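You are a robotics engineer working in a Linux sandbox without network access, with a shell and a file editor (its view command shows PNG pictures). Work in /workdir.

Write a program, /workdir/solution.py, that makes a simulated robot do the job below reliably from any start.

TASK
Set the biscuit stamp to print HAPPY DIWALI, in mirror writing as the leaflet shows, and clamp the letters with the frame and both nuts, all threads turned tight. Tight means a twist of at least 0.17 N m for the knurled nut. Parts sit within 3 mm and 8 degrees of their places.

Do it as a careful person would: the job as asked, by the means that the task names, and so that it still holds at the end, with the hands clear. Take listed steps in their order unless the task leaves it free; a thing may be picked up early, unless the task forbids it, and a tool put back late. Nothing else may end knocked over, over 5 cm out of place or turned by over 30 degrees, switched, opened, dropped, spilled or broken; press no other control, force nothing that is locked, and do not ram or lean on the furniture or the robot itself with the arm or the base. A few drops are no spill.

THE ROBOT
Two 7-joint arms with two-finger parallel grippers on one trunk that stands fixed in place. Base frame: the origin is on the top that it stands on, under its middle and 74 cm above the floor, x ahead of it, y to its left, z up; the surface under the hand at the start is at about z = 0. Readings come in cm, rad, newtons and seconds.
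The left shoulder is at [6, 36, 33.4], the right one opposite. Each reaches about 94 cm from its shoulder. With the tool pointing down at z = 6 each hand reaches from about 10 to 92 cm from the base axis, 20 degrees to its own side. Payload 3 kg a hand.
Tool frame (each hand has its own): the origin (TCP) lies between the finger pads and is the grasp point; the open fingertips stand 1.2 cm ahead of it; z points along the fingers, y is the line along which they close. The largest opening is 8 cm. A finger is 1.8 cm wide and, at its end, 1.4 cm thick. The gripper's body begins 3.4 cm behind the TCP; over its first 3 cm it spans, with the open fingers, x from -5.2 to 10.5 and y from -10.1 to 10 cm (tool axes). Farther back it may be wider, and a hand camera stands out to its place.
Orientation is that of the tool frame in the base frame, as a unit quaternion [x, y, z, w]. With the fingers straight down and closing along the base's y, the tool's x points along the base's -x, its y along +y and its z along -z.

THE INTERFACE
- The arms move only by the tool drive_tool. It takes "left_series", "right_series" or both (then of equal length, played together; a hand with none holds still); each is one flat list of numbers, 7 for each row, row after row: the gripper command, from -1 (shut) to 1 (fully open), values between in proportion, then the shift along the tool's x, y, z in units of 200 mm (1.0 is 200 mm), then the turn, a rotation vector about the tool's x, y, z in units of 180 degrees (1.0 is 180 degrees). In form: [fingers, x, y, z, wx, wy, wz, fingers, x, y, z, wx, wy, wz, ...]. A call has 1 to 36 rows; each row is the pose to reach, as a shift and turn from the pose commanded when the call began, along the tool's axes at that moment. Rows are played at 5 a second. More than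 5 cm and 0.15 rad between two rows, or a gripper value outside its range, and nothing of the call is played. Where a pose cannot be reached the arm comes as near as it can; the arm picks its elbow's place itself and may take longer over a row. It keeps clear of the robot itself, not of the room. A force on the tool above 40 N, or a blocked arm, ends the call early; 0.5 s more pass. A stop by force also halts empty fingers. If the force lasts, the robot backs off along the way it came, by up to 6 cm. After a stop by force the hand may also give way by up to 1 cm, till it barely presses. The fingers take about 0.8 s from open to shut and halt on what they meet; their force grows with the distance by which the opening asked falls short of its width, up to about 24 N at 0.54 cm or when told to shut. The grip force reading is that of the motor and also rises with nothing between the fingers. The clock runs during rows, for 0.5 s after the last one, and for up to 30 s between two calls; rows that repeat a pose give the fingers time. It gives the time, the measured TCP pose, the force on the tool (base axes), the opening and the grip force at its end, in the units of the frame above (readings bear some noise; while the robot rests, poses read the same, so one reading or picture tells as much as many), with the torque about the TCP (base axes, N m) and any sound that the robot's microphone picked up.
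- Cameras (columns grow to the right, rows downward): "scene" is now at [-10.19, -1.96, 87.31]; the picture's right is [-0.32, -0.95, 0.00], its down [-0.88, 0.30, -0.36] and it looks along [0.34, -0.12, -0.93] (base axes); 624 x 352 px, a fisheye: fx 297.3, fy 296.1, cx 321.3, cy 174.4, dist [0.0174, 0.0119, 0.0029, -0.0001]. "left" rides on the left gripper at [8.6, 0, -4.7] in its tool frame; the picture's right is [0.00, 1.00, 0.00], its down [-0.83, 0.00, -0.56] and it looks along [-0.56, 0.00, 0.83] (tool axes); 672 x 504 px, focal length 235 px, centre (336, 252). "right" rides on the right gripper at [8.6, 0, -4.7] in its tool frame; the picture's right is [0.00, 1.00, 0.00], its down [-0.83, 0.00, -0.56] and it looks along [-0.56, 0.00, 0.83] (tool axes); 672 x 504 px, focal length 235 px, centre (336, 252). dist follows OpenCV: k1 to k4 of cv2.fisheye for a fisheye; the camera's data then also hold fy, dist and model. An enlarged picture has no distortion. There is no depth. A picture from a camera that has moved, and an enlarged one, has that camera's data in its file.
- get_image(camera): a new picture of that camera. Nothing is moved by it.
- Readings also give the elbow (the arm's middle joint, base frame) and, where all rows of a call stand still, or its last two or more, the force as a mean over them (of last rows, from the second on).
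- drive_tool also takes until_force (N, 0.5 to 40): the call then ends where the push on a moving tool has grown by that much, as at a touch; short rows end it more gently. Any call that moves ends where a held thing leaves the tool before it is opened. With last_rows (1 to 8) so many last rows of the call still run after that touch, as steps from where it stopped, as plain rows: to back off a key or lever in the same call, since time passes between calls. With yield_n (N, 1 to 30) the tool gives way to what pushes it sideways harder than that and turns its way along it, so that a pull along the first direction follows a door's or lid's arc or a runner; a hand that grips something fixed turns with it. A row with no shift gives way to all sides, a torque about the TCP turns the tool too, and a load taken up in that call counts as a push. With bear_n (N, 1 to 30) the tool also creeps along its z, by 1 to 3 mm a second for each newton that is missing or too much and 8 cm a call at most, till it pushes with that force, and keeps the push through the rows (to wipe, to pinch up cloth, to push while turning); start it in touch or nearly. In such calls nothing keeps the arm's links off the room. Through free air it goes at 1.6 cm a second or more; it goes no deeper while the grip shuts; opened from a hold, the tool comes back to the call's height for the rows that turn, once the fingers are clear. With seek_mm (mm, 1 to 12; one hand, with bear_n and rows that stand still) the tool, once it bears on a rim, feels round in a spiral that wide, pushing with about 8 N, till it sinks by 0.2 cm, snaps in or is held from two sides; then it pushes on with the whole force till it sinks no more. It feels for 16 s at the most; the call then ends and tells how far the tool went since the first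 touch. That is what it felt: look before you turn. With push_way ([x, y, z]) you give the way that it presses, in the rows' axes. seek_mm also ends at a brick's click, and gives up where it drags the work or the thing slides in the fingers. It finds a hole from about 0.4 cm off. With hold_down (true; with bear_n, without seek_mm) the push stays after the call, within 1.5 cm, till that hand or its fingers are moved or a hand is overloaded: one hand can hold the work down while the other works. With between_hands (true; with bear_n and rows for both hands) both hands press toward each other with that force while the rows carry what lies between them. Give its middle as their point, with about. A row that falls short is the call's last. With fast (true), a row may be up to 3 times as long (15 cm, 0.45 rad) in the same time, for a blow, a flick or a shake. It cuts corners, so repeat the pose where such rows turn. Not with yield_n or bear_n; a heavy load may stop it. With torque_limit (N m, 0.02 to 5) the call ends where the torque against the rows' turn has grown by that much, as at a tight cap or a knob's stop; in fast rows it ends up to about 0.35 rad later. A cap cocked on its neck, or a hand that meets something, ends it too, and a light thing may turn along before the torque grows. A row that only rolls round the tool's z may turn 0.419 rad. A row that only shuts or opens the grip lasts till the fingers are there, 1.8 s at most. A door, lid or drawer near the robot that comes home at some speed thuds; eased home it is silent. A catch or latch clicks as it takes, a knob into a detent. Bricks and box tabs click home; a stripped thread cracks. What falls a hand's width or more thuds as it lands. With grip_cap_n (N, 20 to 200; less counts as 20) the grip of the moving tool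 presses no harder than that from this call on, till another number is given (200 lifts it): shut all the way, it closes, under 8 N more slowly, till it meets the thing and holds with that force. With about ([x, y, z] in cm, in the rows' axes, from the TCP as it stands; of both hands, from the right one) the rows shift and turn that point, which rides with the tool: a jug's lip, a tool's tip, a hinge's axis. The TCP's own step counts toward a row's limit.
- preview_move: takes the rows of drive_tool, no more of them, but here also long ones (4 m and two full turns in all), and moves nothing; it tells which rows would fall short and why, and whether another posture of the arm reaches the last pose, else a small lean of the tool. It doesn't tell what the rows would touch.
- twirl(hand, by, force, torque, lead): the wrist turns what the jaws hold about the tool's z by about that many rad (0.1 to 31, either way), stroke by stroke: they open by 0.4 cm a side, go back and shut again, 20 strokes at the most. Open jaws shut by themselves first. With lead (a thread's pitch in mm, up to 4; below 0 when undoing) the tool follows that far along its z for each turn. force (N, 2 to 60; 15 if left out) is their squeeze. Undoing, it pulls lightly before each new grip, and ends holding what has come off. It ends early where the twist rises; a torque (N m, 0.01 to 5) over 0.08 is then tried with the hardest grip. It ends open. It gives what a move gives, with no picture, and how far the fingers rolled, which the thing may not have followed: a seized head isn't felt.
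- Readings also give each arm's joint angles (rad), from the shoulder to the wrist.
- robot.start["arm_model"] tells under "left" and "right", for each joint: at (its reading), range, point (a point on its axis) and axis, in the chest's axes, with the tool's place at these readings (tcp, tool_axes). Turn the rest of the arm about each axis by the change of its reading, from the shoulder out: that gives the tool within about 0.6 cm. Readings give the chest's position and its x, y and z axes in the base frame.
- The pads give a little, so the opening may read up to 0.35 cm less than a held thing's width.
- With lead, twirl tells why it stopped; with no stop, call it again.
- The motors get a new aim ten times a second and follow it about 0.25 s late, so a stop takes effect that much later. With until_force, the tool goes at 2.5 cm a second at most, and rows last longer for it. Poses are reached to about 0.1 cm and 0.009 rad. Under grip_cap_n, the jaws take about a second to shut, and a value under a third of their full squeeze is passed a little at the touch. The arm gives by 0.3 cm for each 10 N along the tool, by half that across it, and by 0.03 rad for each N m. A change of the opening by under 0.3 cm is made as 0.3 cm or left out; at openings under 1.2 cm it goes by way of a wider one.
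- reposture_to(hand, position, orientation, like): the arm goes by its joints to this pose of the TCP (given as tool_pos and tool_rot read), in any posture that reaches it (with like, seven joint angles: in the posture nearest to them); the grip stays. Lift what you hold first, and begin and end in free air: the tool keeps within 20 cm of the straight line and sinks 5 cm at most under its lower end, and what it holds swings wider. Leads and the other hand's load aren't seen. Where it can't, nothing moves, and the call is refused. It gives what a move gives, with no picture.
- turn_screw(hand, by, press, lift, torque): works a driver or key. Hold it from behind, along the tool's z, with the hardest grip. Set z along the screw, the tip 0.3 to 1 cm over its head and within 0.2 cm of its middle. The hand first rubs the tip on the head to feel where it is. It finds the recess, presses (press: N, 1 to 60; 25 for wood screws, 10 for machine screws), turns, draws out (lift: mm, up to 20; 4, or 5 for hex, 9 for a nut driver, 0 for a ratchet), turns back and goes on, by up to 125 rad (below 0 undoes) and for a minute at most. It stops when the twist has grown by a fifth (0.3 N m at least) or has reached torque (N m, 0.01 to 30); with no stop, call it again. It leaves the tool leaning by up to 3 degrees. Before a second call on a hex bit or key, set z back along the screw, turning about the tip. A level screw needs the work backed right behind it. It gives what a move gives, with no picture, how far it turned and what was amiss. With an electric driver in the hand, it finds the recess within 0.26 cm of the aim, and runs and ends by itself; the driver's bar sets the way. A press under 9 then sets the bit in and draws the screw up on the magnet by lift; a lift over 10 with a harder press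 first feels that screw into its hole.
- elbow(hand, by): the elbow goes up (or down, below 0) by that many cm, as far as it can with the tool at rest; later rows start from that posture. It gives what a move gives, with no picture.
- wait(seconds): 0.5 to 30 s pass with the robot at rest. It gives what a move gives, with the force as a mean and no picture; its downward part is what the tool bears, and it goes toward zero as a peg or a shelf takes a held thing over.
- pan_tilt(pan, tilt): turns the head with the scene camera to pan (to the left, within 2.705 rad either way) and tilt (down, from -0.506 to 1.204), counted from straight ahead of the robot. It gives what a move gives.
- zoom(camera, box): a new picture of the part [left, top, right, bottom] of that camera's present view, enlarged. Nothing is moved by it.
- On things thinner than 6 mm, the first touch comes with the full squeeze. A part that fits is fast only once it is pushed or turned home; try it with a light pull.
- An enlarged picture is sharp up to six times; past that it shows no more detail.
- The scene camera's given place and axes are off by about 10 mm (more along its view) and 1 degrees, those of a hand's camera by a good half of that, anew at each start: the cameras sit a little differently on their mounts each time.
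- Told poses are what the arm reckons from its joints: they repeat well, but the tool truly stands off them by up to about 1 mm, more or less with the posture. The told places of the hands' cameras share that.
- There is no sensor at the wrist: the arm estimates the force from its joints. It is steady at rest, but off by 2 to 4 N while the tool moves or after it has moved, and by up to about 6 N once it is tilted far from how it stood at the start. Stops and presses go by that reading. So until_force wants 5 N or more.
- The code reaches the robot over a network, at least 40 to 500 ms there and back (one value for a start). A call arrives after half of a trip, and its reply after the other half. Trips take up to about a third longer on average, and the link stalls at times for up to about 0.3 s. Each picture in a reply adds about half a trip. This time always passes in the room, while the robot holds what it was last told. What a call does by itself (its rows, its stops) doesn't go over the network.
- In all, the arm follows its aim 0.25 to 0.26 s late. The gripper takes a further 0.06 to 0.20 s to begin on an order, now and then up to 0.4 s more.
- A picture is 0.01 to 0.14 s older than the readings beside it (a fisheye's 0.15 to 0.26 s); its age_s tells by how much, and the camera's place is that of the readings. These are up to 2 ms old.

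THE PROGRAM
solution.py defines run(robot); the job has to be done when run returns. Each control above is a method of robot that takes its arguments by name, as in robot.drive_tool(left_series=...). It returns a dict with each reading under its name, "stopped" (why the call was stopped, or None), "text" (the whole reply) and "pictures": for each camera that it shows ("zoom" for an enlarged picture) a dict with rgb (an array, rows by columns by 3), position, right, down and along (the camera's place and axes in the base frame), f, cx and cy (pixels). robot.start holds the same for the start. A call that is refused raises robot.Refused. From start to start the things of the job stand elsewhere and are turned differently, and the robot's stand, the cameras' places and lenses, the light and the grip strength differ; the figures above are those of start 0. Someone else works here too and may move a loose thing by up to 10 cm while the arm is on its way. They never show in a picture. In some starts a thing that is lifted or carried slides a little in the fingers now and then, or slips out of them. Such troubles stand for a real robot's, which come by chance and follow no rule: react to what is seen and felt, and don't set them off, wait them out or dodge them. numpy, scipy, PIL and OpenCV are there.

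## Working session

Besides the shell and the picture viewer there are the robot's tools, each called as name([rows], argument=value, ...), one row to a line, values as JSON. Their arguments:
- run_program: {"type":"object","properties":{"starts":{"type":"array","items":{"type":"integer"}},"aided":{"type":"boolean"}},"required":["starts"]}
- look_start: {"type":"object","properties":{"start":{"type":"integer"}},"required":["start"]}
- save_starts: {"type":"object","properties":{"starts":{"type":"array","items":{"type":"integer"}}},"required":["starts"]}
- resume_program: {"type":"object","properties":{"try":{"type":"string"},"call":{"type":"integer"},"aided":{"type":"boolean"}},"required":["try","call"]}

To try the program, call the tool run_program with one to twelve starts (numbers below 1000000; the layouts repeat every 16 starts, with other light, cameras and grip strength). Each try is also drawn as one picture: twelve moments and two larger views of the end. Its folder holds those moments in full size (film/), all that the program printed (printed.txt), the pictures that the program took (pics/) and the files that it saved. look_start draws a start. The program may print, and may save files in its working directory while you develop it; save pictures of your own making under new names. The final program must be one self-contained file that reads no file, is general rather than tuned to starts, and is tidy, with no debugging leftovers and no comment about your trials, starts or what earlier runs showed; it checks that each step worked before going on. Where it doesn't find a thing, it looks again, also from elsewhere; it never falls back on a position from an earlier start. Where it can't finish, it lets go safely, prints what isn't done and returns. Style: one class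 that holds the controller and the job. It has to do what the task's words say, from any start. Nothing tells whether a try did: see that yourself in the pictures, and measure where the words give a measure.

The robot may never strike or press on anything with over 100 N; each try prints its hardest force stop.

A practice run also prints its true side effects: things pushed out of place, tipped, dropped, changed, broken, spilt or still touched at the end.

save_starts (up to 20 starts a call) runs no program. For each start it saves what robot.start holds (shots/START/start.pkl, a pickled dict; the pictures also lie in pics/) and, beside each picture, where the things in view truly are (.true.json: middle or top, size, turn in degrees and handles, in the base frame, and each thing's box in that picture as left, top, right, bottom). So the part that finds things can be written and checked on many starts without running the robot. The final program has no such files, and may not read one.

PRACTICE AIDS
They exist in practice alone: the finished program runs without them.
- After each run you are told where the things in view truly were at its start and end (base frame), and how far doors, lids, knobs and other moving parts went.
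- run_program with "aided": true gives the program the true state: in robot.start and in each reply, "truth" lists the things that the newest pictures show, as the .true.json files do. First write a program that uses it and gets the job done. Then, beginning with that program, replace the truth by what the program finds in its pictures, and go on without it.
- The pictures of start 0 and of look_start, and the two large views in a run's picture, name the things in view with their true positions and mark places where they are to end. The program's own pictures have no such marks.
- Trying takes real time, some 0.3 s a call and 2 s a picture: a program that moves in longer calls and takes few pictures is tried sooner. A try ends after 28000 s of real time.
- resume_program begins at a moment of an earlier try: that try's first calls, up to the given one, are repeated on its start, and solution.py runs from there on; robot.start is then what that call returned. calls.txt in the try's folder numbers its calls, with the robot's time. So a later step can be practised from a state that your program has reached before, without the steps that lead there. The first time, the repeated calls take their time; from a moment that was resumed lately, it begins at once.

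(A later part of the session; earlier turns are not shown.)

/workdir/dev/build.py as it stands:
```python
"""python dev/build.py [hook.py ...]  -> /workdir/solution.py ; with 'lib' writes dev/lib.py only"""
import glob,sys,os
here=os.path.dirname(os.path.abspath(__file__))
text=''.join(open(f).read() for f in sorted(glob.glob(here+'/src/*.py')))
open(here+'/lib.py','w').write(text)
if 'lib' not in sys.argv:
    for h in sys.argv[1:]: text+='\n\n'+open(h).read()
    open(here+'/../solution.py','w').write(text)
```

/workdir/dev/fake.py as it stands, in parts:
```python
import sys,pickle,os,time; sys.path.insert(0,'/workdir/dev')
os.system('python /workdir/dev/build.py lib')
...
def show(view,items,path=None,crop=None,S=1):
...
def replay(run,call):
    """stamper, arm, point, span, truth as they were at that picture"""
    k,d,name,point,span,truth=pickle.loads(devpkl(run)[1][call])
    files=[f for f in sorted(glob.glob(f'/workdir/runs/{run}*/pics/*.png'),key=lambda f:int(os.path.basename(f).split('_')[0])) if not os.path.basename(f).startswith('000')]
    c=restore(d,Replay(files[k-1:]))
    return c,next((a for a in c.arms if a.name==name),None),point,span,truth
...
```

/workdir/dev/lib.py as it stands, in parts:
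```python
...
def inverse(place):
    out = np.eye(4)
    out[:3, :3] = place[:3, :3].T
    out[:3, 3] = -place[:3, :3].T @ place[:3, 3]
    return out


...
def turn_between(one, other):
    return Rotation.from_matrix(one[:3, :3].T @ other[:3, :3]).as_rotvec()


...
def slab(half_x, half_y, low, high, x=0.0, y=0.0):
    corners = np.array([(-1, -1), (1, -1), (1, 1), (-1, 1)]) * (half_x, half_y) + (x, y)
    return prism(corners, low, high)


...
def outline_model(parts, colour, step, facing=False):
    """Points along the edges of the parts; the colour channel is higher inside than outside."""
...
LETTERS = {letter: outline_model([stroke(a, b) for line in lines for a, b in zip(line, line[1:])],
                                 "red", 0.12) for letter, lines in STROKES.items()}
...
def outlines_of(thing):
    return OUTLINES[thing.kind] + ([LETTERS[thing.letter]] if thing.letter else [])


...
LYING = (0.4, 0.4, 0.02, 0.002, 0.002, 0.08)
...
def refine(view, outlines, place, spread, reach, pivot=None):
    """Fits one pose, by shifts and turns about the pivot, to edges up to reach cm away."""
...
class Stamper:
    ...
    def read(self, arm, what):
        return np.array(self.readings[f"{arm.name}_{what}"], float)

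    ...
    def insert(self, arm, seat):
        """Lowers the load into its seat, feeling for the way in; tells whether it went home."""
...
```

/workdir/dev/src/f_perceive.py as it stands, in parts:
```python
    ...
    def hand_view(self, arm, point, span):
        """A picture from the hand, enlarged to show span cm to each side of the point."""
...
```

run_program(starts=[0,1,5,8], aided=true)

```text
start 0: the program ran to its end; ended at 94 s after 79 calls; force stops 0; side effects: none; picture: runs/018_start0/film.png
truly, at the start (base frame, cm): stamp block middle [38.3, -1.8, 1.9], turned -90.0 degrees; letter h tile middle [37.4, 29.3, 1.6], turned -90.0 degrees; letter a tile middle [49.2, 2.1, 1.2], turned -8.0 degrees; letter p tile middle [30.5, 22.1, 1.6], turned -21.0 degrees; letter y tile middle [36.0, -21.6, 1.6], turned -90.0 degrees; letter d tile middle [26.2, -4.2, 1.2], turned 49.0 degrees; letter i tile middle [47.0, 28.2, 1.6], turned 136.0 degrees; letter a tile middle [37.4, 24.1, 1.6], turned -90.0 degrees; letter l tile middle [25.0, -38.0, 1.2], turned -32.0 degrees; letter i tile middle [48.3, 7.8, 1.2], turned 30.0 degrees; teal frame middle [23.9, -27.5, 1.7], turned -1.0 degrees; knurled nut middle [44.1, -29.2, 0.9], turned -140.0 degrees; letter e tile middle [43.6, 29.3, 1.6], turned -90.0 degrees; stamp leaflet middle [62.1, -1.2, 13.3], turned -89.0 degrees; letter tray middle [37.4, 24.1, 0.7], turned -90.0 degrees; frame tray middle [38.8, -23.8, 0.8], turned -90.0 degrees
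truly, at the end (base frame, cm): stamp block middle [38.3, -1.8, 1.9], turned -90.0 degrees; letter a tile middle [49.2, 2.1, 1.2], turned -8.0 degrees; letter p tile middle [30.5, 22.1, 1.6], turned -21.0 degrees; letter d tile middle [26.2, -4.2, 1.2], turned 49.0 degrees; letter i tile middle [47.0, 28.2, 1.6], turned 136.0 degrees; letter w tile middle [23.0, -15.3, 1.2], turned 172.0 degrees; letter a tile middle [37.4, 24.1, 1.6], turned -90.0 degrees; letter i tile middle [48.3, 7.8, 1.2], turned 30.0 degrees; teal frame middle [23.9, -27.5, 1.7], turned -1.0 degrees; letter tray middle [37.4, 24.1, 0.7], turned -90.0 degrees; letter e tile middle [43.6, 29.3, 1.6], turned -90.0 degrees; napkin middle [31.5, 49.3, 2.0], its own corners [[32.4, 50.7, 0.1], [21.8, 43.7, 0.3], [21.5, 53.3, 0.8], [31.9, 46.8, 5.4]], 19% lying open; stamp leaflet middle [62.1, -1.2, 13.3], turned -89.0 degrees
rvey [0.33 0.83 0.61 0.97] [38.27 -1.78] err[-0.03  0.02]-0.4 P[25.53 11.06  1.2 ]111 q0.99; I[48.33  7.81  1.2 ]-149 q0.96; I[47.08 28.22  1.6 ]135 q0.94; W[ 22.95 -15.14   1.2 ]171 q0.93; A[49.19  2.09  1.2 ]-7 q0.90; D[26.13 -4.1   1.2 ]52 q0.88; L[ 24.9  -37.82   1.2 ]-34 q0.87; Y[ 35.97 -21.48   1.6 ]-92 q0.87; E[43.64 29.3   1.6 ]-90 q0.86; H[37.41 29.28  1.6 ]-89 q0.84; P[30.46 22.09  1.6 ]-24 q0.81; A[37.32 24.07  1.6 ]-89 q0.80; nut[ 34.91 -29.96   0.92]-1 q0.98; nut[ 44.06 -29.11   0.92]-1 q0.97; T[ 35.92 -25.87   1.6 ]-93 q0.74; frame[ 23.9  -27.35   1.19]178 tilt6 q0.93
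[51 50s] ===== placing the H tile cpu6 pics26
[51 50s] plan right H[37.41 29.28  1.6 ]-89 q0.84 cost2.1 pitch-10 yaw-89 open2.9 direct 
[54 59s] tray [-0.    0.04] 1.0
[54 59s] look right H[37.36 29.44  1.59]-89 q0.77 err[-0.04  0.14 -0.01]1; A[37.36 24.19  1.58]-90 q0.77 err[-0.04  0.09 -0.02]0; E[43.61 29.42  1.58]-92 q0.75 err[ 0.01  0.12 -0.02]-2
[54 59s] plan right H[37.36 29.44  1.59]-89 q0.77 cost0.7 pitch-10 yaw-89 open2.9 direct at hand
[58 65s] grip 1.84 1.9 [ 0.01 -0.01 -0.03] [-1.5  2.2  3.5]
[62 71s] load [ 0.04  0.01 -0.1 ] [-0.41 -0.68 -0.89] q0.81 0.81  err[0.04 0.15 0.09]-0
[63 71s] block [-0.    0.06  0.04] -0.04 q0.92 err[-0.03  0.07]-0.4
[67 78s] insert (0, 0) h0.04 [0.04 0.05 0.04] [-2.   3.7  3.1] True
[71 82s] block [ 0.01 -0.03 -0.03] 0.09 q0.97 err[-0.02  0.05]-0.3
[71 82s] seen H tile [-0.01 -0.    0.04] 0.93
[71 82s] ===== placing the A tile cpu7 pics30
[71 82s] plan right A[37.36 24.19  1.58]-90 q0.77 cost1.2 pitch-0 yaw-90 open2.9 direct 
[74 86s] look right A[37.39 24.6   1.06]-91 tilt4 q0.80 err[-0.01  0.5  -0.54]-1; P[30.39 22.23  1.59]-22 q0.68 err[-0.11  0.13 -0.01]-1
[74 86s] plan right A[37.39 24.6   1.06]-91 tilt4 q0.80 cost0.1 pitch4 yaw-91 open2.9 direct at hand
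[78 93s] grip 2.3 1.9 [ 0.03  0.05 -0.08] [-3.6  3.1  3.1]
Traceback (most recent call last):
  File "solution.py", line 1791, in run
    globals().get('job', Stamper.work)(c)
    ~~~~~~~~~~~~~~~~~~~~~~~~~~~~~~~~~~^^^
  File "solution.py", line 1802, in job
    note('step', c, name); action()
                           ~~~~~~^^
  File "solution.py", line 1535, in fill
    arm = self.fetch(seat)
  File "solution.py", line 1487, in fetch
    self.take(plan)
    ~~~~~~~~~^^^^^^
  File "solution.py", line 1368, in take
    raise RuntimeError(f"the fingers didn't close well on the {name_of(grip.thing)}")
RuntimeError: the fingers didn't close well on the A tile

[79 94s] END cpu7 pics31

start 1: the program ran to its end; ended at 229 s after 155 calls; force stops 0; side effects: none; picture: runs/018_start1/film.png
truly, at the start (base frame, cm): stamp block middle [36.0, -6.3, 1.9], turned -91.0 degrees; letter a tile middle [54.0, 24.8, 1.2], turned 178.0 degrees; letter p tile middle [13.7, 7.7, 1.2], turned -137.0 degrees; letter y tile middle [36.0, -26.6, 1.6], turned -90.0 degrees; letter i tile middle [45.7, 3.9, 1.2], turned 48.0 degrees; letter w tile middle [48.0, -1.4, 1.2], turned 162.0 degrees; letter l tile middle [26.2, -10.4, 1.2], turned -8.0 degrees; letter i tile middle [40.6, 13.8, 1.6], turned 158.0 degrees; teal frame middle [24.8, -36.7, 1.7], turned 70.0 degrees; knurled nut middle [36.1, -34.9, 0.9], turned 95.0 degrees; knurled nut middle [23.6, -18.6, 0.5], turned -8.0 degrees; stamp leaflet middle [61.9, -4.9, 13.3], turned -88.0 degrees; frame tray middle [38.8, -28.8, 0.8], turned -90.0 degrees; letter t tile middle [36.0, -31.0, 1.6], turned -90.0 degrees; letter tray middle [38.5, 18.2, 0.7], turned -90.0 degrees
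truly, at the end (base frame, cm): stamp block middle [36.1, -6.2, 1.9], turned -91.0 degrees; letter h tile middle [38.2, -9.7, 3.0], turned -91.0 degrees; letter a tile middle [54.0, 24.8, 1.2], turned 178.0 degrees; letter p tile middle [38.2, -4.4, 3.0], turned -91.0 degrees; letter p tile middle [38.2, -6.2, 3.0], turned -91.0 degrees; letter y tile middle [38.3, -2.7, 3.0], turned -91.0 degrees; letter i tile middle [45.7, 3.9, 1.2], turned 48.0 degrees; letter w tile middle [48.0, -1.4, 1.2], turned 162.0 degrees; letter a tile middle [38.2, -8.0, 3.0], turned -90.0 degrees; letter l tile middle [26.2, -10.4, 1.2], turned -8.0 degrees; teal frame middle [24.8, -36.7, 1.7], turned 70.0 degrees; knurled nut middle [36.1, -34.9, 0.9], turned 95.0 degrees; knurled nut middle [23.6, -18.6, 0.5], turned -8.0 degrees; letter tray middle [38.5, 18.2, 0.7], turned -90.0 degrees; stamp leaflet middle [61.9, -4.9, 13.3], turned -88.0 degrees; frame tray middle [38.8, -28.8, 0.8], turned -90.0 degrees
23s] block [-0.01 -0.06 -0.  ] -0.03 q0.88 err[0.02 0.07]-0.0
[91 123s] seen A tile [-0.   -0.01  0.06] 0.77
[91 123s] ===== placing the P tile cpu7 pics34
[91 123s] plan right P[13.67  7.88  1.2 ]-136 q0.96 cost1.7 pitch0 yaw44 open2.9 direct 
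[94 127s] look right P[13.7   7.66  1.2 ]-138 q0.88 err[ 0.   -0.04  0.  ]-1
[94 127s] plan right P[13.7   7.66  1.2 ]-138 q0.88 cost0.5 pitch-0 yaw42 open2.9 direct at hand
[98 134s] grip 1.82 1.9 [-0.    0.02 -0.04] [1.  0.  1.9]
[102 141s] load [-0.05  0.03  0.05] [ 0.11 -0.34 -0.52] q0.69 0.69  err[ 0.05 -0.21 -0.03]-0
[103 141s] block [ 0.14 -0.1  -0.03] -0.11 q1.00 err[ 0.16 -0.03]-0.1
[107 149s] insert (0, 0) h-0.05 [-0.04 -0.01 -0.05] [0.9 0.  2.3] True
[111 153s] block [0.01 0.09 0.01] 0.20 q0.99 err[ 0.17 -0.04]0.1
[111 153s] seen P tile [ 0.03 -0.03  0.02] 0.84
[111 153s] ===== placing the P tile cpu8 pics38
[111 153s] plan right P[25.49 10.29  1.2 ]116 q0.98 cost2.3 pitch0 yaw-64 open2.9 direct 
[115 161s] tray [-0.02 -0.09] 0.7
[115 161s] look right P[25.41 10.28  1.19]117 q0.85 err[-0.09  0.08 -0.01]-0
[115 161s] plan right P[25.41 10.28  1.19]117 q0.85 cost1.2 pitch0 yaw-63 open2.9 direct at hand
[118 166s] TOUCH [0.02 0.05 0.03] [ 1. -1.  2.]
[119 168s] grip 1.8 1.9 [0.03 0.06 0.03] [ 1.2 -0.9  1.7]
[124 177s] load [-0.04 -0.01 -0.02] [-0.44 -0.77 -0.08] q0.80 0.80  err[ 0.1  -0.14  0.01]0
[125 177s] block [-0.02 -0.04 -0.01] -0.07 q0.98 err[ 0.15 -0.07]-0.0
[129 186s] insert (0, 0) h-0.02 [-0.02  0.05 -0.02] [-0.5 -0.3  0.8] True
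[133 190s] block [ 0.02  0.06 -0.01] 0.09 q0.99 err[ 0.07 -0.11]0.1
[133 190s] seen P tile [ 0.02 -0.03 -0.03] 0.89
[133 190s] ===== placing the Y tile cpu8 pics42
[133 190s] plan left Y[ 35.95 -26.55   1.6 ]-92 q0.83 cost1.5 pitch-0 yaw88 open2.9 direct 
[138 202s] tray [-0.25  0.  ] 0.88
[138 202s] look left T[ 36.03 -31.17   1.6 ]-91 q0.74 err[ 0.03 -0.17 -0.  ]-1; Y[ 36.03 -26.75   1.59]-90 q0.68 err[ 0.03 -0.15 -0.01]-0
[138 202s] plan left Y[ 36.03 -26.75   1.59]-90 q0.68 cost0.1 pitch-0 yaw90 open2.9 direct at hand
[142 209s] grip 1.82 1.9 [0.01 0.02 0.02] [-1.7  0.3 -2. ]
[146 215s] load [-0.07  0.04 -0.02] [0.02 0.55 0.37] q0.74 0.74  err[ 0.01 -0.18  0.  ]0
[147 215s] block [-0.07 -0.02  0.05] 0.26 q1.00 err[-0.   -0.13]0.3
[151 224s] insert (0, 0) h-0.00 [ 0.05 -0.05 -0.  ] [0.2 1.8 0.3] True
[155 228s] block [-0.    0.02  0.01] 0.02 q0.99 err[-0.01 -0.11]0.4
[155 228s] seen Y tile [0.   0.02 0.02] 0.69
[155 228s] ===== end cpu9 pics46
[155 228s] END cpu9 pics46

start 5: the program ran to its end; ended at 455 s after 216 calls; force stops 0; side effects: stamp y is still touched; picture: runs/018_start5/film.png
truly, at the start (base frame, cm): stamp block middle [38.5, -0.6, 1.9], turned -87.0 degrees; letter p tile middle [41.7, 39.5, 1.2], turned -9.0 degrees; letter d tile middle [48.7, 5.2, 1.2], turned -34.0 degrees; letter l tile middle [46.2, -43.1, 1.2], turned 40.0 degrees; teal frame middle [26.9, -36.7, 1.8], turned 86.0 degrees; knurled nut middle [43.0, -16.3, 0.9], turned -36.0 degrees; knurled nut middle [18.1, -15.0, 0.5], turned 70.0 degrees; stamp leaflet middle [62.4, -0.5, 13.3], turned -92.0 degrees; letter e tile middle [44.8, 25.6, 1.6], turned -93.0 degrees; frame tray middle [38.8, -23.8, 0.8], turned -90.0 degrees; letter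 tray middle [38.3, 20.8, 0.7], turned -93.0 degrees; letter t tile middle [36.0, -26.0, 1.6], turned -90.0 degrees; napkin middle [31.5, 49.3, 2.0], its own corners [[32.4, 50.7, 0.1], [21.8, 43.7, 0.3], [21.5, 53.3, 0.8], [31.9, 46.8, 5.4]], 19% lying open
truly, at the end (base frame, cm): stamp block middle [38.3, -3.4, 1.9], turned -89.0 degrees; letter h tile middle [40.5, -6.9, 3.0], turned -89.0 degrees; letter a tile middle [27.0, 6.0, 1.2], turned -104.0 degrees; letter p tile middle [40.4, -1.3, 3.0], turned -89.0 degrees; letter p tile middle [40.5, -3.4, 3.0], turned -89.0 degrees; letter y tile middle [40.3, 1.5, 3.7], turned -88.0 degrees; letter d tile middle [48.7, 5.2, 1.2], turned -34.0 degrees; letter w tile middle [26.5, -5.6, 1.2], turned -34.0 degrees; letter a tile middle [40.5, -5.2, 3.0], turned -89.0 degrees; letter l tile middle [46.2, -43.1, 1.2], turned 40.0 degrees; letter i tile middle [26.8, -1.3, 1.2], turned 75.0 degrees; teal frame middle [26.9, -36.7, 1.8], turned 86.0 degrees; knurled nut middle [43.0, -16.3, 0.9], turned -36.0 degrees; knurled nut middle [18.1, -15.0, 0.5], turned 70.0 degrees; letter tray middle [38.3, 20.8, 0.7], turned -93.0 degrees; stamp leaflet middle [62.4, -0.5, 13.3], turned -92.0 degrees
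 [ 0.06 -0.22  0.59] [3.4 0.9 3.5] False
[199 372s] insert (-0.1, -0.1) h0.60 [ 0.04 -0.05  0.6 ] [ 0.5 -0.7  0.6] True
[200 389s] seek time_s: 389.0
left_tool_pos: [40.35, 1.0, 4.39]
left_tool_rot: [0.697, 0.717, -0.007, 0.009]
left_force: [2.9, 0.1, 5.6]
left_mean force: [1.0, -0.45, 6.0]
left_torque: [0.29, 0.52, 0.05]
left_gripper_width: 1.81
left_gripper_force: 40.0
left_joint angles: [0.552, 0.428, 0.202, 2.41, -0.236, 0.302, -0.581]
left_elbow: [22.6, 23.
[200 389s] insert (-0.1, -0.1) h0.58 [ 0.03 -0.27  0.58] [2.9 0.1 5.6] False
[204 394s] insert (0.1, -0.1) h0.59 [ 0.04 -0.04  0.59] [ 0.2 -0.9  1.3] True
[205 411s] seek time_s: 410.7
left_tool_pos: [40.59, 1.09, 4.39]
left_tool_rot: [0.695, 0.719, -0.008, 0.008]
left_force: [0.5, 1.2, 5.1]
left_mean force: [0.36, -0.05, 5.61]
left_torque: [0.13, 0.15, 0.06]
left_gripper_width: 1.81
left_gripper_force: 39.9
left_joint angles: [0.531, 0.431, 0.216, 2.405, -0.244, 0.307, -0.579]
left_elbow: [22.8,
[205 411s] insert (0.1, -0.1) h0.58 [0.27 0.02 0.58] [0.5 1.2 5.1] False
[209 415s] insert (0.28, 0) h0.58 [ 0.11 -0.03  0.58] [-0.5 -0.1  0.1] True
[210 432s] seek time_s: 432.5
left_tool_pos: [40.55, 0.54, 4.38]
left_tool_rot: [0.707, 0.707, -0.01, 0.008]
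left_force: [1.9, 1.6, 6.9]
left_mean force: [0.71, 0.18, 6.0]
left_torque: [0.08, 0.32, 0.17]
left_gripper_width: 1.81
left_gripper_force: 39.7
left_joint angles: [0.513, 0.44, 0.239, 2.393, -0.26, 0.314, -0.595]
left_elbow: [23.1, 24.1
[210 432s] insert (0.28, 0) h0.57 [ 0.12 -0.35  0.57] [1.9 1.6 6.9] False
[214 437s] insert (-0.28, 0) h0.58 [-0.02  0.    0.58] [ 1.4 -0.8  0.1] True
[215 454s] seek time_s: 454.1
left_tool_pos: [40.42, 1.19, 4.37]
left_tool_rot: [0.694, 0.72, -0.011, 0.009]
left_force: [2.7, 1.6, 5.1]
left_mean force: [0.72, 0.02, 5.72]
left_torque: [0.28, 0.34, 0.09]
left_gripper_width: 1.81
left_gripper_force: 39.4
left_joint angles: [0.497, 0.431, 0.243, 2.412, -0.262, 0.304, -0.565]
left_elbow: [23.0, 2
[215 454s] insert (-0.28, 0) h0.56 [ 0.01 -0.26  0.56] [2.7 1.6 5.1] False
Traceback (most recent call last):
  File "solution.py", line 1791, in run
    globals().get('job', Stamper.work)(c)
    ~~~~~~~~~~~~~~~~~~~~~~~~~~~~~~~~~~^^^
  File "solution.py", line 1802, in job
    note('step', c, name); action()
                           ~~~~~~^^
  File "solution.py", line 1537, in fill
    raise RuntimeError(f"the {name_of(seat)} didn't go into its place")
RuntimeError: the Y tile didn't go into its place

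[216 455s] END cpu9 pics49

start 8: the program ran to its end; ended at 222 s after 156 calls; force stops 0; side effects: none; picture: runs/018_start8/film.png
truly, at the start (base frame, cm): stamp block middle [38.7, -3.0, 1.9], turned -96.0 degrees; letter h tile middle [38.2, 23.6, 1.6], turned -88.0 degrees; letter a tile middle [30.8, 16.5, 1.6], turned -100.0 degrees; letter p tile middle [27.1, -3.8, 1.2], turned 163.0 degrees; letter p tile middle [22.8, 11.5, 1.2], turned -5.0 degrees; letter d tile middle [57.7, 23.1, 1.2], turned -61.0 degrees; letter i tile middle [48.4, -9.5, 1.2], turned 83.0 degrees; letter w tile middle [30.7, -29.1, 1.6], turned -34.0 degrees; letter a tile middle [38.4, 18.4, 1.6], turned -88.0 degrees; letter l tile middle [41.7, -23.1, 1.6], turned 77.0 degrees; letter i tile middle [21.0, 2.4, 1.2], turned -8.0 degrees; teal frame middle [36.0, -44.2, 1.4], turned -169.0 degrees; knurled nut middle [43.3, -37.1, 0.9], turned -52.0 degrees; knurled nut middle [26.0, -13.0, 0.5], turned 92.0 degrees; letter e tile middle [44.4, 23.8, 1.6], turned -88.0 degrees; stamp leaflet middle [62.3, -5.1, 13.3], turned -89.0 degrees
truly, at the end (base frame, cm): stamp block middle [38.7, -3.0, 1.9], turned -96.0 degrees; letter h tile middle [40.5, -6.8, 3.0], turned -96.0 degrees; letter a tile middle [40.6, -5.0, 3.0], turned -95.0 degrees; letter p tile middle [40.9, -3.3, 3.0], turned -96.0 degrees; letter p tile middle [41.0, -1.5, 3.0], turned -96.0 degrees; letter y tile middle [41.2, 0.3, 3.0], turned -96.0 degrees; letter d tile middle [57.7, 23.1, 1.2], turned -61.0 degrees; letter i tile middle [48.4, -9.5, 1.2], turned 83.0 degrees; letter w tile middle [30.7, -29.1, 1.6], turned -34.0 degrees; letter l tile middle [41.7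, -23.1, 1.6], turned 77.0 degrees; letter i tile middle [21.0, 2.4, 1.2], turned -8.0 degrees; teal frame middle [36.0, -44.2, 1.4], turned -169.0 degrees; knurled nut middle [43.3, -37.1, 0.9], turned -52.0 degrees; knurled nut middle [26.0, -13.0, 0.5], turned 92.0 degrees; letter tray middle [38.4, 18.4, 0.7], turned -88.0 degrees; stamp leaflet middle [62.3, -5.1, 13.3], turned -89.0 degrees
19]162 q0.81 err[ 0.07  0.01 -0.01]-1
[94 126s] plan right P[27.17 -3.79  1.19]162 q0.81 cost-0.7 pitch-0 yaw162 open2.9 direct at hand
[98 133s] grip 1.85 1.9 [-0.02 -0.01  0.07] [-0.3  0.5  1.8]
[102 140s] load [-0.05 -0.01 -0.02] [-0.04 -0.37  0.06] q0.78 0.78  err[0.03 0.11 0.04]-1
[103 140s] block [-0.01  0.01  0.01] 0.03 q0.96 err[-0.01  0.03]0.0
[107 148s] insert (0, 0) h-0.01 [ 0.01  0.04 -0.01] [-1.4  0.4  1.3] True
[111 153s] block [-0.   -0.02 -0.  ] -0.04 q0.93 err[-0.02  0.01]-0.0
[111 153s] seen P tile [-0.01  0.04  0.05] 0.79
[111 153s] ===== placing the P tile cpu8 pics38
[111 153s] plan right P[22.82 11.58  1.2 ]-4 q0.88 cost0.5 pitch0 yaw-4 open2.9 direct 
[114 158s] tray [0.   0.02] 0.85
[114 158s] look right P[20.43 17.53  1.18]-8 q0.75 err[-0.07  0.13 -0.02]-2
[114 158s] plan right P[20.43 17.53  1.18]-8 q0.75 cost0.7 pitch0 yaw-8 open2.9 direct 
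[117 160s] tray [-0.02 -0.  ] 1.0
[117 160s] look right P[20.41 17.47  1.18]-7 q0.91 err[-0.09  0.07 -0.02]-1
[117 160s] plan right P[20.41 17.47  1.18]-7 q0.91 cost-0.2 pitch0 yaw-7 open2.9 direct at hand
[121 167s] grip 1.85 1.9 [-0.04  0.03 -0.01] [-1.  -0.7 -0.5]
[125 173s] load [-0.    0.   -0.02] [-0.37 -0.26  0.56] q0.79 0.79  err[ 0.08  0.14 -0.04]1
[126 173s] block [ 0.    0.03 -0.02] 0.01 q0.95 err[-0.01  0.04]0.0
[130 182s] insert (0, 0) h0.02 [-0.04  0.05  0.02] [-1.5 -1.1  2.4] True
[134 186s] block [-0.02 -0.04  0.01] -0.02 q0.93 err[-0.03  0.  ]-0.0
[134 186s] seen P tile [-0.02 -0.02  0.04] 0.68
[134 186s] ===== placing the Y tile cpu8 pics43
[134 186s] plan left Y[ 35.97 -26.54   1.6 ]-92 q0.83 cost1.5 pitch-0 yaw88 open2.9 direct 
[139 196s] tray [-0.12  0.  ] 1.0
[139 196s] look left W[ 30.6  -29.28   1.59]-34 q0.86 err[-0.1  -0.18 -0.01]-0; T[ 35.94 -31.14   1.59]-91 q0.84 err[-0.06 -0.14 -0.01]-1; Y[ 35.94 -26.69   1.6 ]-91 q0.76 err[-0.06 -0.09 -0.  ]-1; L[ 41.63 -23.18   1.58]76 q0.66 err[-0.07 -0.08 -0.02]-1
[139 196s] plan left Y[ 35.94 -26.69   1.6 ]-91 q0.76 cost-0.0 pitch-0 yaw89 open2.9 direct at hand
[143 203s] grip 1.85 1.9 [-0.01 -0.01 -0.04] [-1.1  0.1  1.5]
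[147 209s] load [-0.1   0.02  0.05] [-0.06 -0.13 -0.02] q0.79 0.79  err[-0.07 -0.19 -0.04]-0
[148 209s] block [-0.07 -0.15 -0.  ] 0.16 q0.99 err[-0.1  -0.14]0.1
[152 218s] insert (0, 0) h-0.01 [-0.02 -0.1  -0.01] [ 0.8 -1.   2.2] True
[156 222s] block [-0.02  0.01 -0.  ] 0.13 q1.00 err[-0.11 -0.14]0.3
[156 222s] seen Y tile [ 0.    0.01 -0.02] 0.9
[156 222s] ===== end cpu9 pics47
[156 222s] END cpu9 pics47
```

```bash
cd /workdir; grep '^\[' runs/018_start5/printed.txt | cut -c1-220 | head -70; cat > /tmp/t8.py <<'E'
import sys; sys.path.insert(0,'/workdir/dev')
from fake import *
c,arm,p,span,truth=replay('018_start0',74)
v=c.hand_view(arm,p,span); print(c.robot.last)
th=[t for t in c.things if t.letter=='A' and t.place[1,3]>20][0]
T,q=refine(v,outlines_of(th),th.place,LYING,0.4); print(T[:3,3],q)
a=show(v,[(o,T) for o in outlines_of(th)],S=2)
cv2.imwrite('/tmp/m.png',a[...,::-1])
E
python /tmp/t8.py
```

```text
[6 8s] ===== finding the parts cpu0 pics0
[16 9s] survey [0.34 0.78 0.65 0.95] [38.7   0.83] err[0.2  1.43]1.1 I[26.91 -0.01  1.2 ]76 q0.94; A[27.09  7.35  1.2 ]-102 q0.94; W[26.74 -4.28  1.2 ]-32 q0.93; L[ 46.68 -41.56   1.2 ]41 q0.90; Y[ 36.38 -20.18   1.6 ]-9
[28 26s] calibrate left [ 0.29  0.03 -0.18] [ 0.81  0.31 -0.75] [ 1.53 -0.33  0.01] [-0.07 -0.15 -1.21] 0.95
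[41 43s] calibrate right [-0.05 -0.01 -0.56] [0.12 0.02 0.7 ] [-0.13  0.06  0.01] [-0.04 -0.01  0.08] 0.96
[51 46s] survey [0.34 0.8  0.67 0.95] [38.53 -0.6 ] err[0.03 0.  ]0.5 A[26.89  6.05  1.2 ]-103 q0.97; I[26.65 -1.26  1.2 ]76 q0.93; W[26.45 -5.5   1.2 ]-33 q0.91; L[ 46.16 -43.13   1.2 ]40 q0.88; I[23.59 15.49  1.2 ]-146
[51 46s] ===== placing the H tile cpu6 pics26
[51 46s] plan right H[38.49 25.88  1.6 ]-91 q0.77 cost1.6 pitch0 yaw-91 open2.9 direct 
[54 54s] tray [0.   0.05] 1.0
[54 54s] look right H[38.61 26.03  1.59]87 q0.94 err[ 0.01  0.03 -0.01]-0; E[44.83 25.71  1.58]-94 q0.93 err[ 0.03  0.11 -0.02]-1; A[38.32 20.78  1.59]-93 q0.77 err[ 0.02 -0.02 -0.01]0
[54 54s] plan right H[38.61 26.03  1.59]87 q0.94 cost0.2 pitch0 yaw-93 open2.9 direct at hand
[58 60s] grip 1.81 1.9 [0.07 0.04 0.05] [0.  0.6 0.1]
[62 66s] load [-0.07 -0.    0.  ] [ 0.19  0.5  -0.09] q0.81 0.81  err[0.03 0.09 0.  ]-1
[63 66s] block [0.03 0.03 0.05] -0.14 q0.98 err[0.05 0.03]0.4
[67 74s] insert (0, 0) h-0.05 [ 0.04  0.03 -0.05] [ 1.2  0.  -0.6] True
[71 77s] block [ 0.   -0.03 -0.02] 0.02 q0.96 err[0.06 0.  ]0.4
[71 77s] seen H tile [-0.01  0.01  0.  ] 1.0
[71 77s] ===== placing the A tile cpu7 pics30
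[71 77s] plan right A[38.32 20.78  1.59]-93 q0.77 cost0.8 pitch-0 yaw-93 open2.9 direct 
[74 81s] look right A[38.33 20.82  1.59]-93 q0.90 err[ 0.03  0.02 -0.01]-0
[74 81s] plan right A[38.33 20.82  1.59]-93 q0.90 cost-0.2 pitch-0 yaw-93 open2.9 direct at hand
[78 86s] grip 1.81 1.9 [-0.03  0.03 -0.01] [-0.3  0.3 -0.3]
[82 92s] load [-0.06 -0.   -0.01] [-0.17 -0.84 -0.53] q0.86 0.86  err[ 0.02  0.13 -0.01]-0
[83 92s] block [-0.01  0.01  0.01] 0.00 q0.89 err[0.04 0.01]0.4
[87 99s] insert (0, 0) h-0.04 [-0.01  0.07 -0.04] [ 1.4 -1.  -0.6] True
[91 103s] block [-0.05 -0.05  0.02] -0.06 q0.89 err[-0.01 -0.04]0.3
[91 103s] seen A tile [-0.01  0.01 -0.  ] 1.0
[91 103s] ===== placing the P tile cpu7 pics34
[91 103s] plan right P[28.72 24.77  1.6 ]-24 q0.80 cost1.4 pitch0 yaw-24 open2.9 direct 
[94 106s] tray [0.03 0.02] 0.87
[94 106s] look right P[28.75 24.9   1.59]-21 q0.92 err[-0.05 -0.   -0.01]-1
[94 106s] plan right P[28.75 24.9   1.59]-21 q0.92 cost0.4 pitch-0 yaw-21 open2.9 direct at hand
[98 112s] grip 1.8 1.9 [-0.07 -0.04  0.02] [ 0.4  0.8 -0.4]
[102 117s] load [-0.01  0.05 -0.03] [-0.95  0.04  0.2 ] q0.76 0.76  err[-0.06  0.08 -0.01]1
[103 117s] block [-0.01  0.03 -0.  ] -0.10 q0.98 err[-0.02 -0.01]0.2
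[107 125s] insert (0, 0) h-0.02 [-0.    0.04 -0.02] [ 1.6  0.3 -0.1] True
[111 128s] block [ 0.03 -0.04 -0.  ] 0.07 q0.98 err[ 0.02 -0.04]0.3
[111 128s] seen P tile [-0.   -0.02  0.  ] 0.96
[111 128s] ===== placing the P tile cpu8 pics38
[111 128s] plan left P[41.71 39.38  1.2 ]-11 q0.78 cost1.4 pitch-0 yaw169 open2.9 direct 
[115 135s] look left P[41.69 39.36  1.2 ]-9 q0.85 err[-0.01 -0.14 -0.  ]0
[115 135s] plan left P[41.69 39.36  1.2 ]-9 q0.85 cost-0.3 pitch0 yaw171 open2.9 direct at hand
[119 140s] grip 1.81 1.9 [0.02 0.03 0.01] [-0.6 -0.9  0.1]
[123 147s] load [-0.2  -0.08 -0.06] [-0.19  0.09 -0.28] q0.84 0.84  err[-0.01 -0.27  0.03]0
[124 147s] block [-0.12 -0.1   0.02] -0.18 q0.97 err[-0.1  -0.14]0.1
[128 154s] insert (0, 0) h-0.01 [ 0.1  -0.06 -0.01] [0.7 0.1 1.1] True
[132 159s] block [ 0.03  0.04 -0.01] 0.14 q0.92 err[-0.07 -0.1 ]0.3
[132 159s] seen P tile [ 0.02  0.04 -0.03] 0.81
[132 159s] ===== placing the Y tile cpu8 pics42
[132 159s] plan left Y[ 35.94 -21.51   1.6 ]-91 q0.85 cost0.8 pitch-0 yaw89 open2.9 direct 
[135 162s] tray [-0.29  0.  ] 1.0
[135 162s] look left T[ 35.91 -26.26   1.6 ]-89 q0.78 err[-0.09 -0.26 -0.  ]1; Y[ 35.9  -21.8    1.59]-90 q0.75 err[-0.1  -0.2  -0.01]0
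[135 162s] plan left Y[ 35.9  -21.8    1.59]-90 q0.75 cost-0.2 pitch-0 yaw90 open2.9 direct at hand
[139 168s] grip 1.81 1.9 [-0.02 -0.04 -0.04] [ 1.5 -1.1  0.4]
[143 173s] load [-0.05 -0.04 -0.04] [ 0.21  0.5  -0.23] q0.68 0.68  err[-0.03 -0.22 -0.02]0
[144 173s] block [-0.02  0.    0.01] -0.08 q0.99 err[-0.09 -0.1 ]0.2
[146 177s] insert (0, 0) h1.29 [ 0.03 -0.06  1.29] [ 0.1 -1.2  1. ] True
[147 187s] TEXT time_s: 186.9 left_tool_pos: [40.76, 3.03, 4.38] left_tool_rot: [0.685, 0.729, -0.001, 0.0] left_force: [0.7, -0.3, 0.4] left_mean force: [0.49, 0.72, 5.27] left_torque: [0.25, 0.19, 0.0] left_gripper_wid
[147 187s] seek time_s: 186.9
[147 187s] insert (0, 0) h0.55 [0.3  0.06 0.55] [ 0.7 -0.3  0.4] True
[151 192s] insert (0.09, 0) h0.58 [-0.05 -0.01  0.58] [1.4 0.5 0.5] True
[152 209s] seek time_s: 208.8
[152 209s] insert (0.09, 0) h0.57 [ 0.28 -0.07  0.57] [1.6 1.9 7.1] False
[156 213s] insert (-0.09, 0) h0.56 [-0.03 -0.1   0.56] [ 1.6 -0.2  0.6] True
[157 230s] seek time_s: 230.4
[157 230s] insert (-0.09, 0) h0.55 [ 0.19 -0.15  0.55] [2.  0.6 5.9] False
[160 233s] load [ 0.03 -0.02  0.  ] [0.04 0.85 0.23] q0.70 0.70  err[-0.04 -0.2   0.03]0
[161 233s] block [-0.13 -0.79 -0.01] -0.72 q0.99 err[-0.11 -0.09]-0.5
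[165 239s] insert (0, 0.08) h0.58 [0.06 0.06 0.58] [0.9 0.1 1. ] True
[166 256s] seek time_s: 256.0
[166 256s] insert (0, 0.08) h0.56 [ 0.15 -0.23  0.56] [1.2 2.8 6.1] False
/workdir/runs/018_start0/pics/087_zoom.png
[37.39 24.24  0.37] 0.6381760239601135
```

View /tmp/m.png

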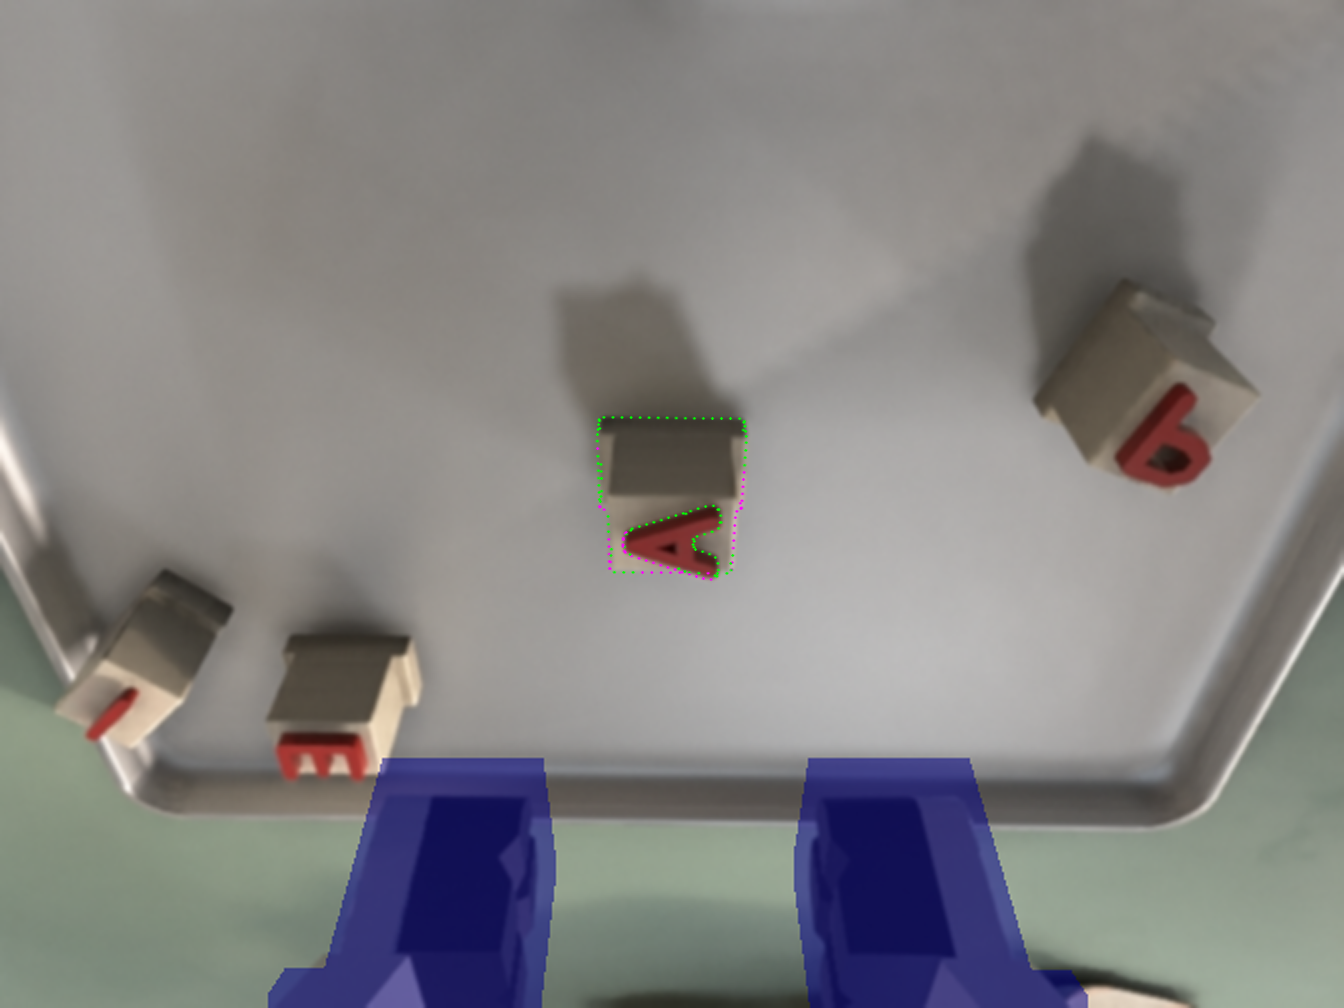

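```bash
cd /workdir; cat > /tmp/t8.py <<'E'
import sys,re; sys.path.insert(0,'/workdir/dev')
from fake import *
import lib
cases=[]
for run in ('018_start0','018_start1','018_start5','018_start8'):
    for m in list(re.finditer(r'\[(\d+) \d+s\] load',open(f'/workdir/runs/{run}/printed.txt').read()))[:5]:
        c,arm,p,span,truth=replay(run,int(m[1])); cases.append((c.hand_view(arm,p,span),c.tool(arm),arm.load))
def trial(z0,hx,hy,top):
    o=outline_model([slab(hx,hy,z0,0.58),slab(hx,0.95,0.58,2.1)],'any',0.15)
    L={l:outline_model([p+(0,0,top) for p in LETTERS[l].parts],'red',0.12) for l in LETTERS}
    R=[]
    for v,tool,load in cases:
        T,q=refine(v,[o,L[load.letter]],tool@load.held,(0.08,0.05,0.08,0.01,0.03,0.02),0.25,tool); h=inverse(tool)@T
        R.append([*(h-load.held)[:3,3],*np.degrees(turn_between(load.held,h)),q])
    R=np.array(R); print(z0,hx,hy,top,R.mean(0).round(3),R.std(0).round(3))
np.set_printoptions(precision=3)
for a in [(0,.75,1.2,0),(.05,.75,1.2,0),(.1,.75,1.2,0),(.05,.75,1.18,0),(.05,.75,1.2,.03),(.05,.75,1.2,-.03)]: trial(*a)
ims=[show(v,[(o,refine(v,outlines_of(l),t@l.held,(0.08,0.05,0.08,0.01,0.03,0.02),0.25,t)[0]) for o in outlines_of(l)])[100:,150:520] for v,t,l in cases[2:14]]
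cv2.imwrite('/tmp/m.png',np.vstack([np.hstack(ims[k:k+4]) for k in (0,4,8)])[...,::-1])
E
python /tmp/t8.py
```

```text
0 0.75 1.2 0 [-0.044  0.005 -0.019 -0.113 -0.268 -0.118  0.796] [0.054 0.033 0.037 0.299 0.466 0.384 0.057]
0.05 0.75 1.2 0 [ 0.076  0.002 -0.065 -0.078 -0.289 -0.135  0.767] [0.062 0.037 0.042 0.27  1.189 0.357 0.067]
0.1 0.75 1.2 0 [ 0.184  0.003 -0.109 -0.091 -0.196 -0.124  0.718] [0.079 0.043 0.037 0.251 1.89  0.388 0.064]
0.05 0.75 1.18 0 [ 0.083  0.006 -0.07  -0.016 -0.289 -0.079  0.769] [0.059 0.033 0.04  0.268 1.147 0.358 0.078]
0.05 0.75 1.2 0.03 [ 0.011  0.004 -0.014 -0.165 -0.322 -0.139  0.818] [0.058 0.035 0.039 0.279 0.668 0.436 0.042]
0.05 0.75 1.2 -0.03 [ 0.131  0.002 -0.114 -0.069 -0.149 -0.088  0.726] [0.071 0.041 0.039 0.258 1.769 0.429 0.047]
```

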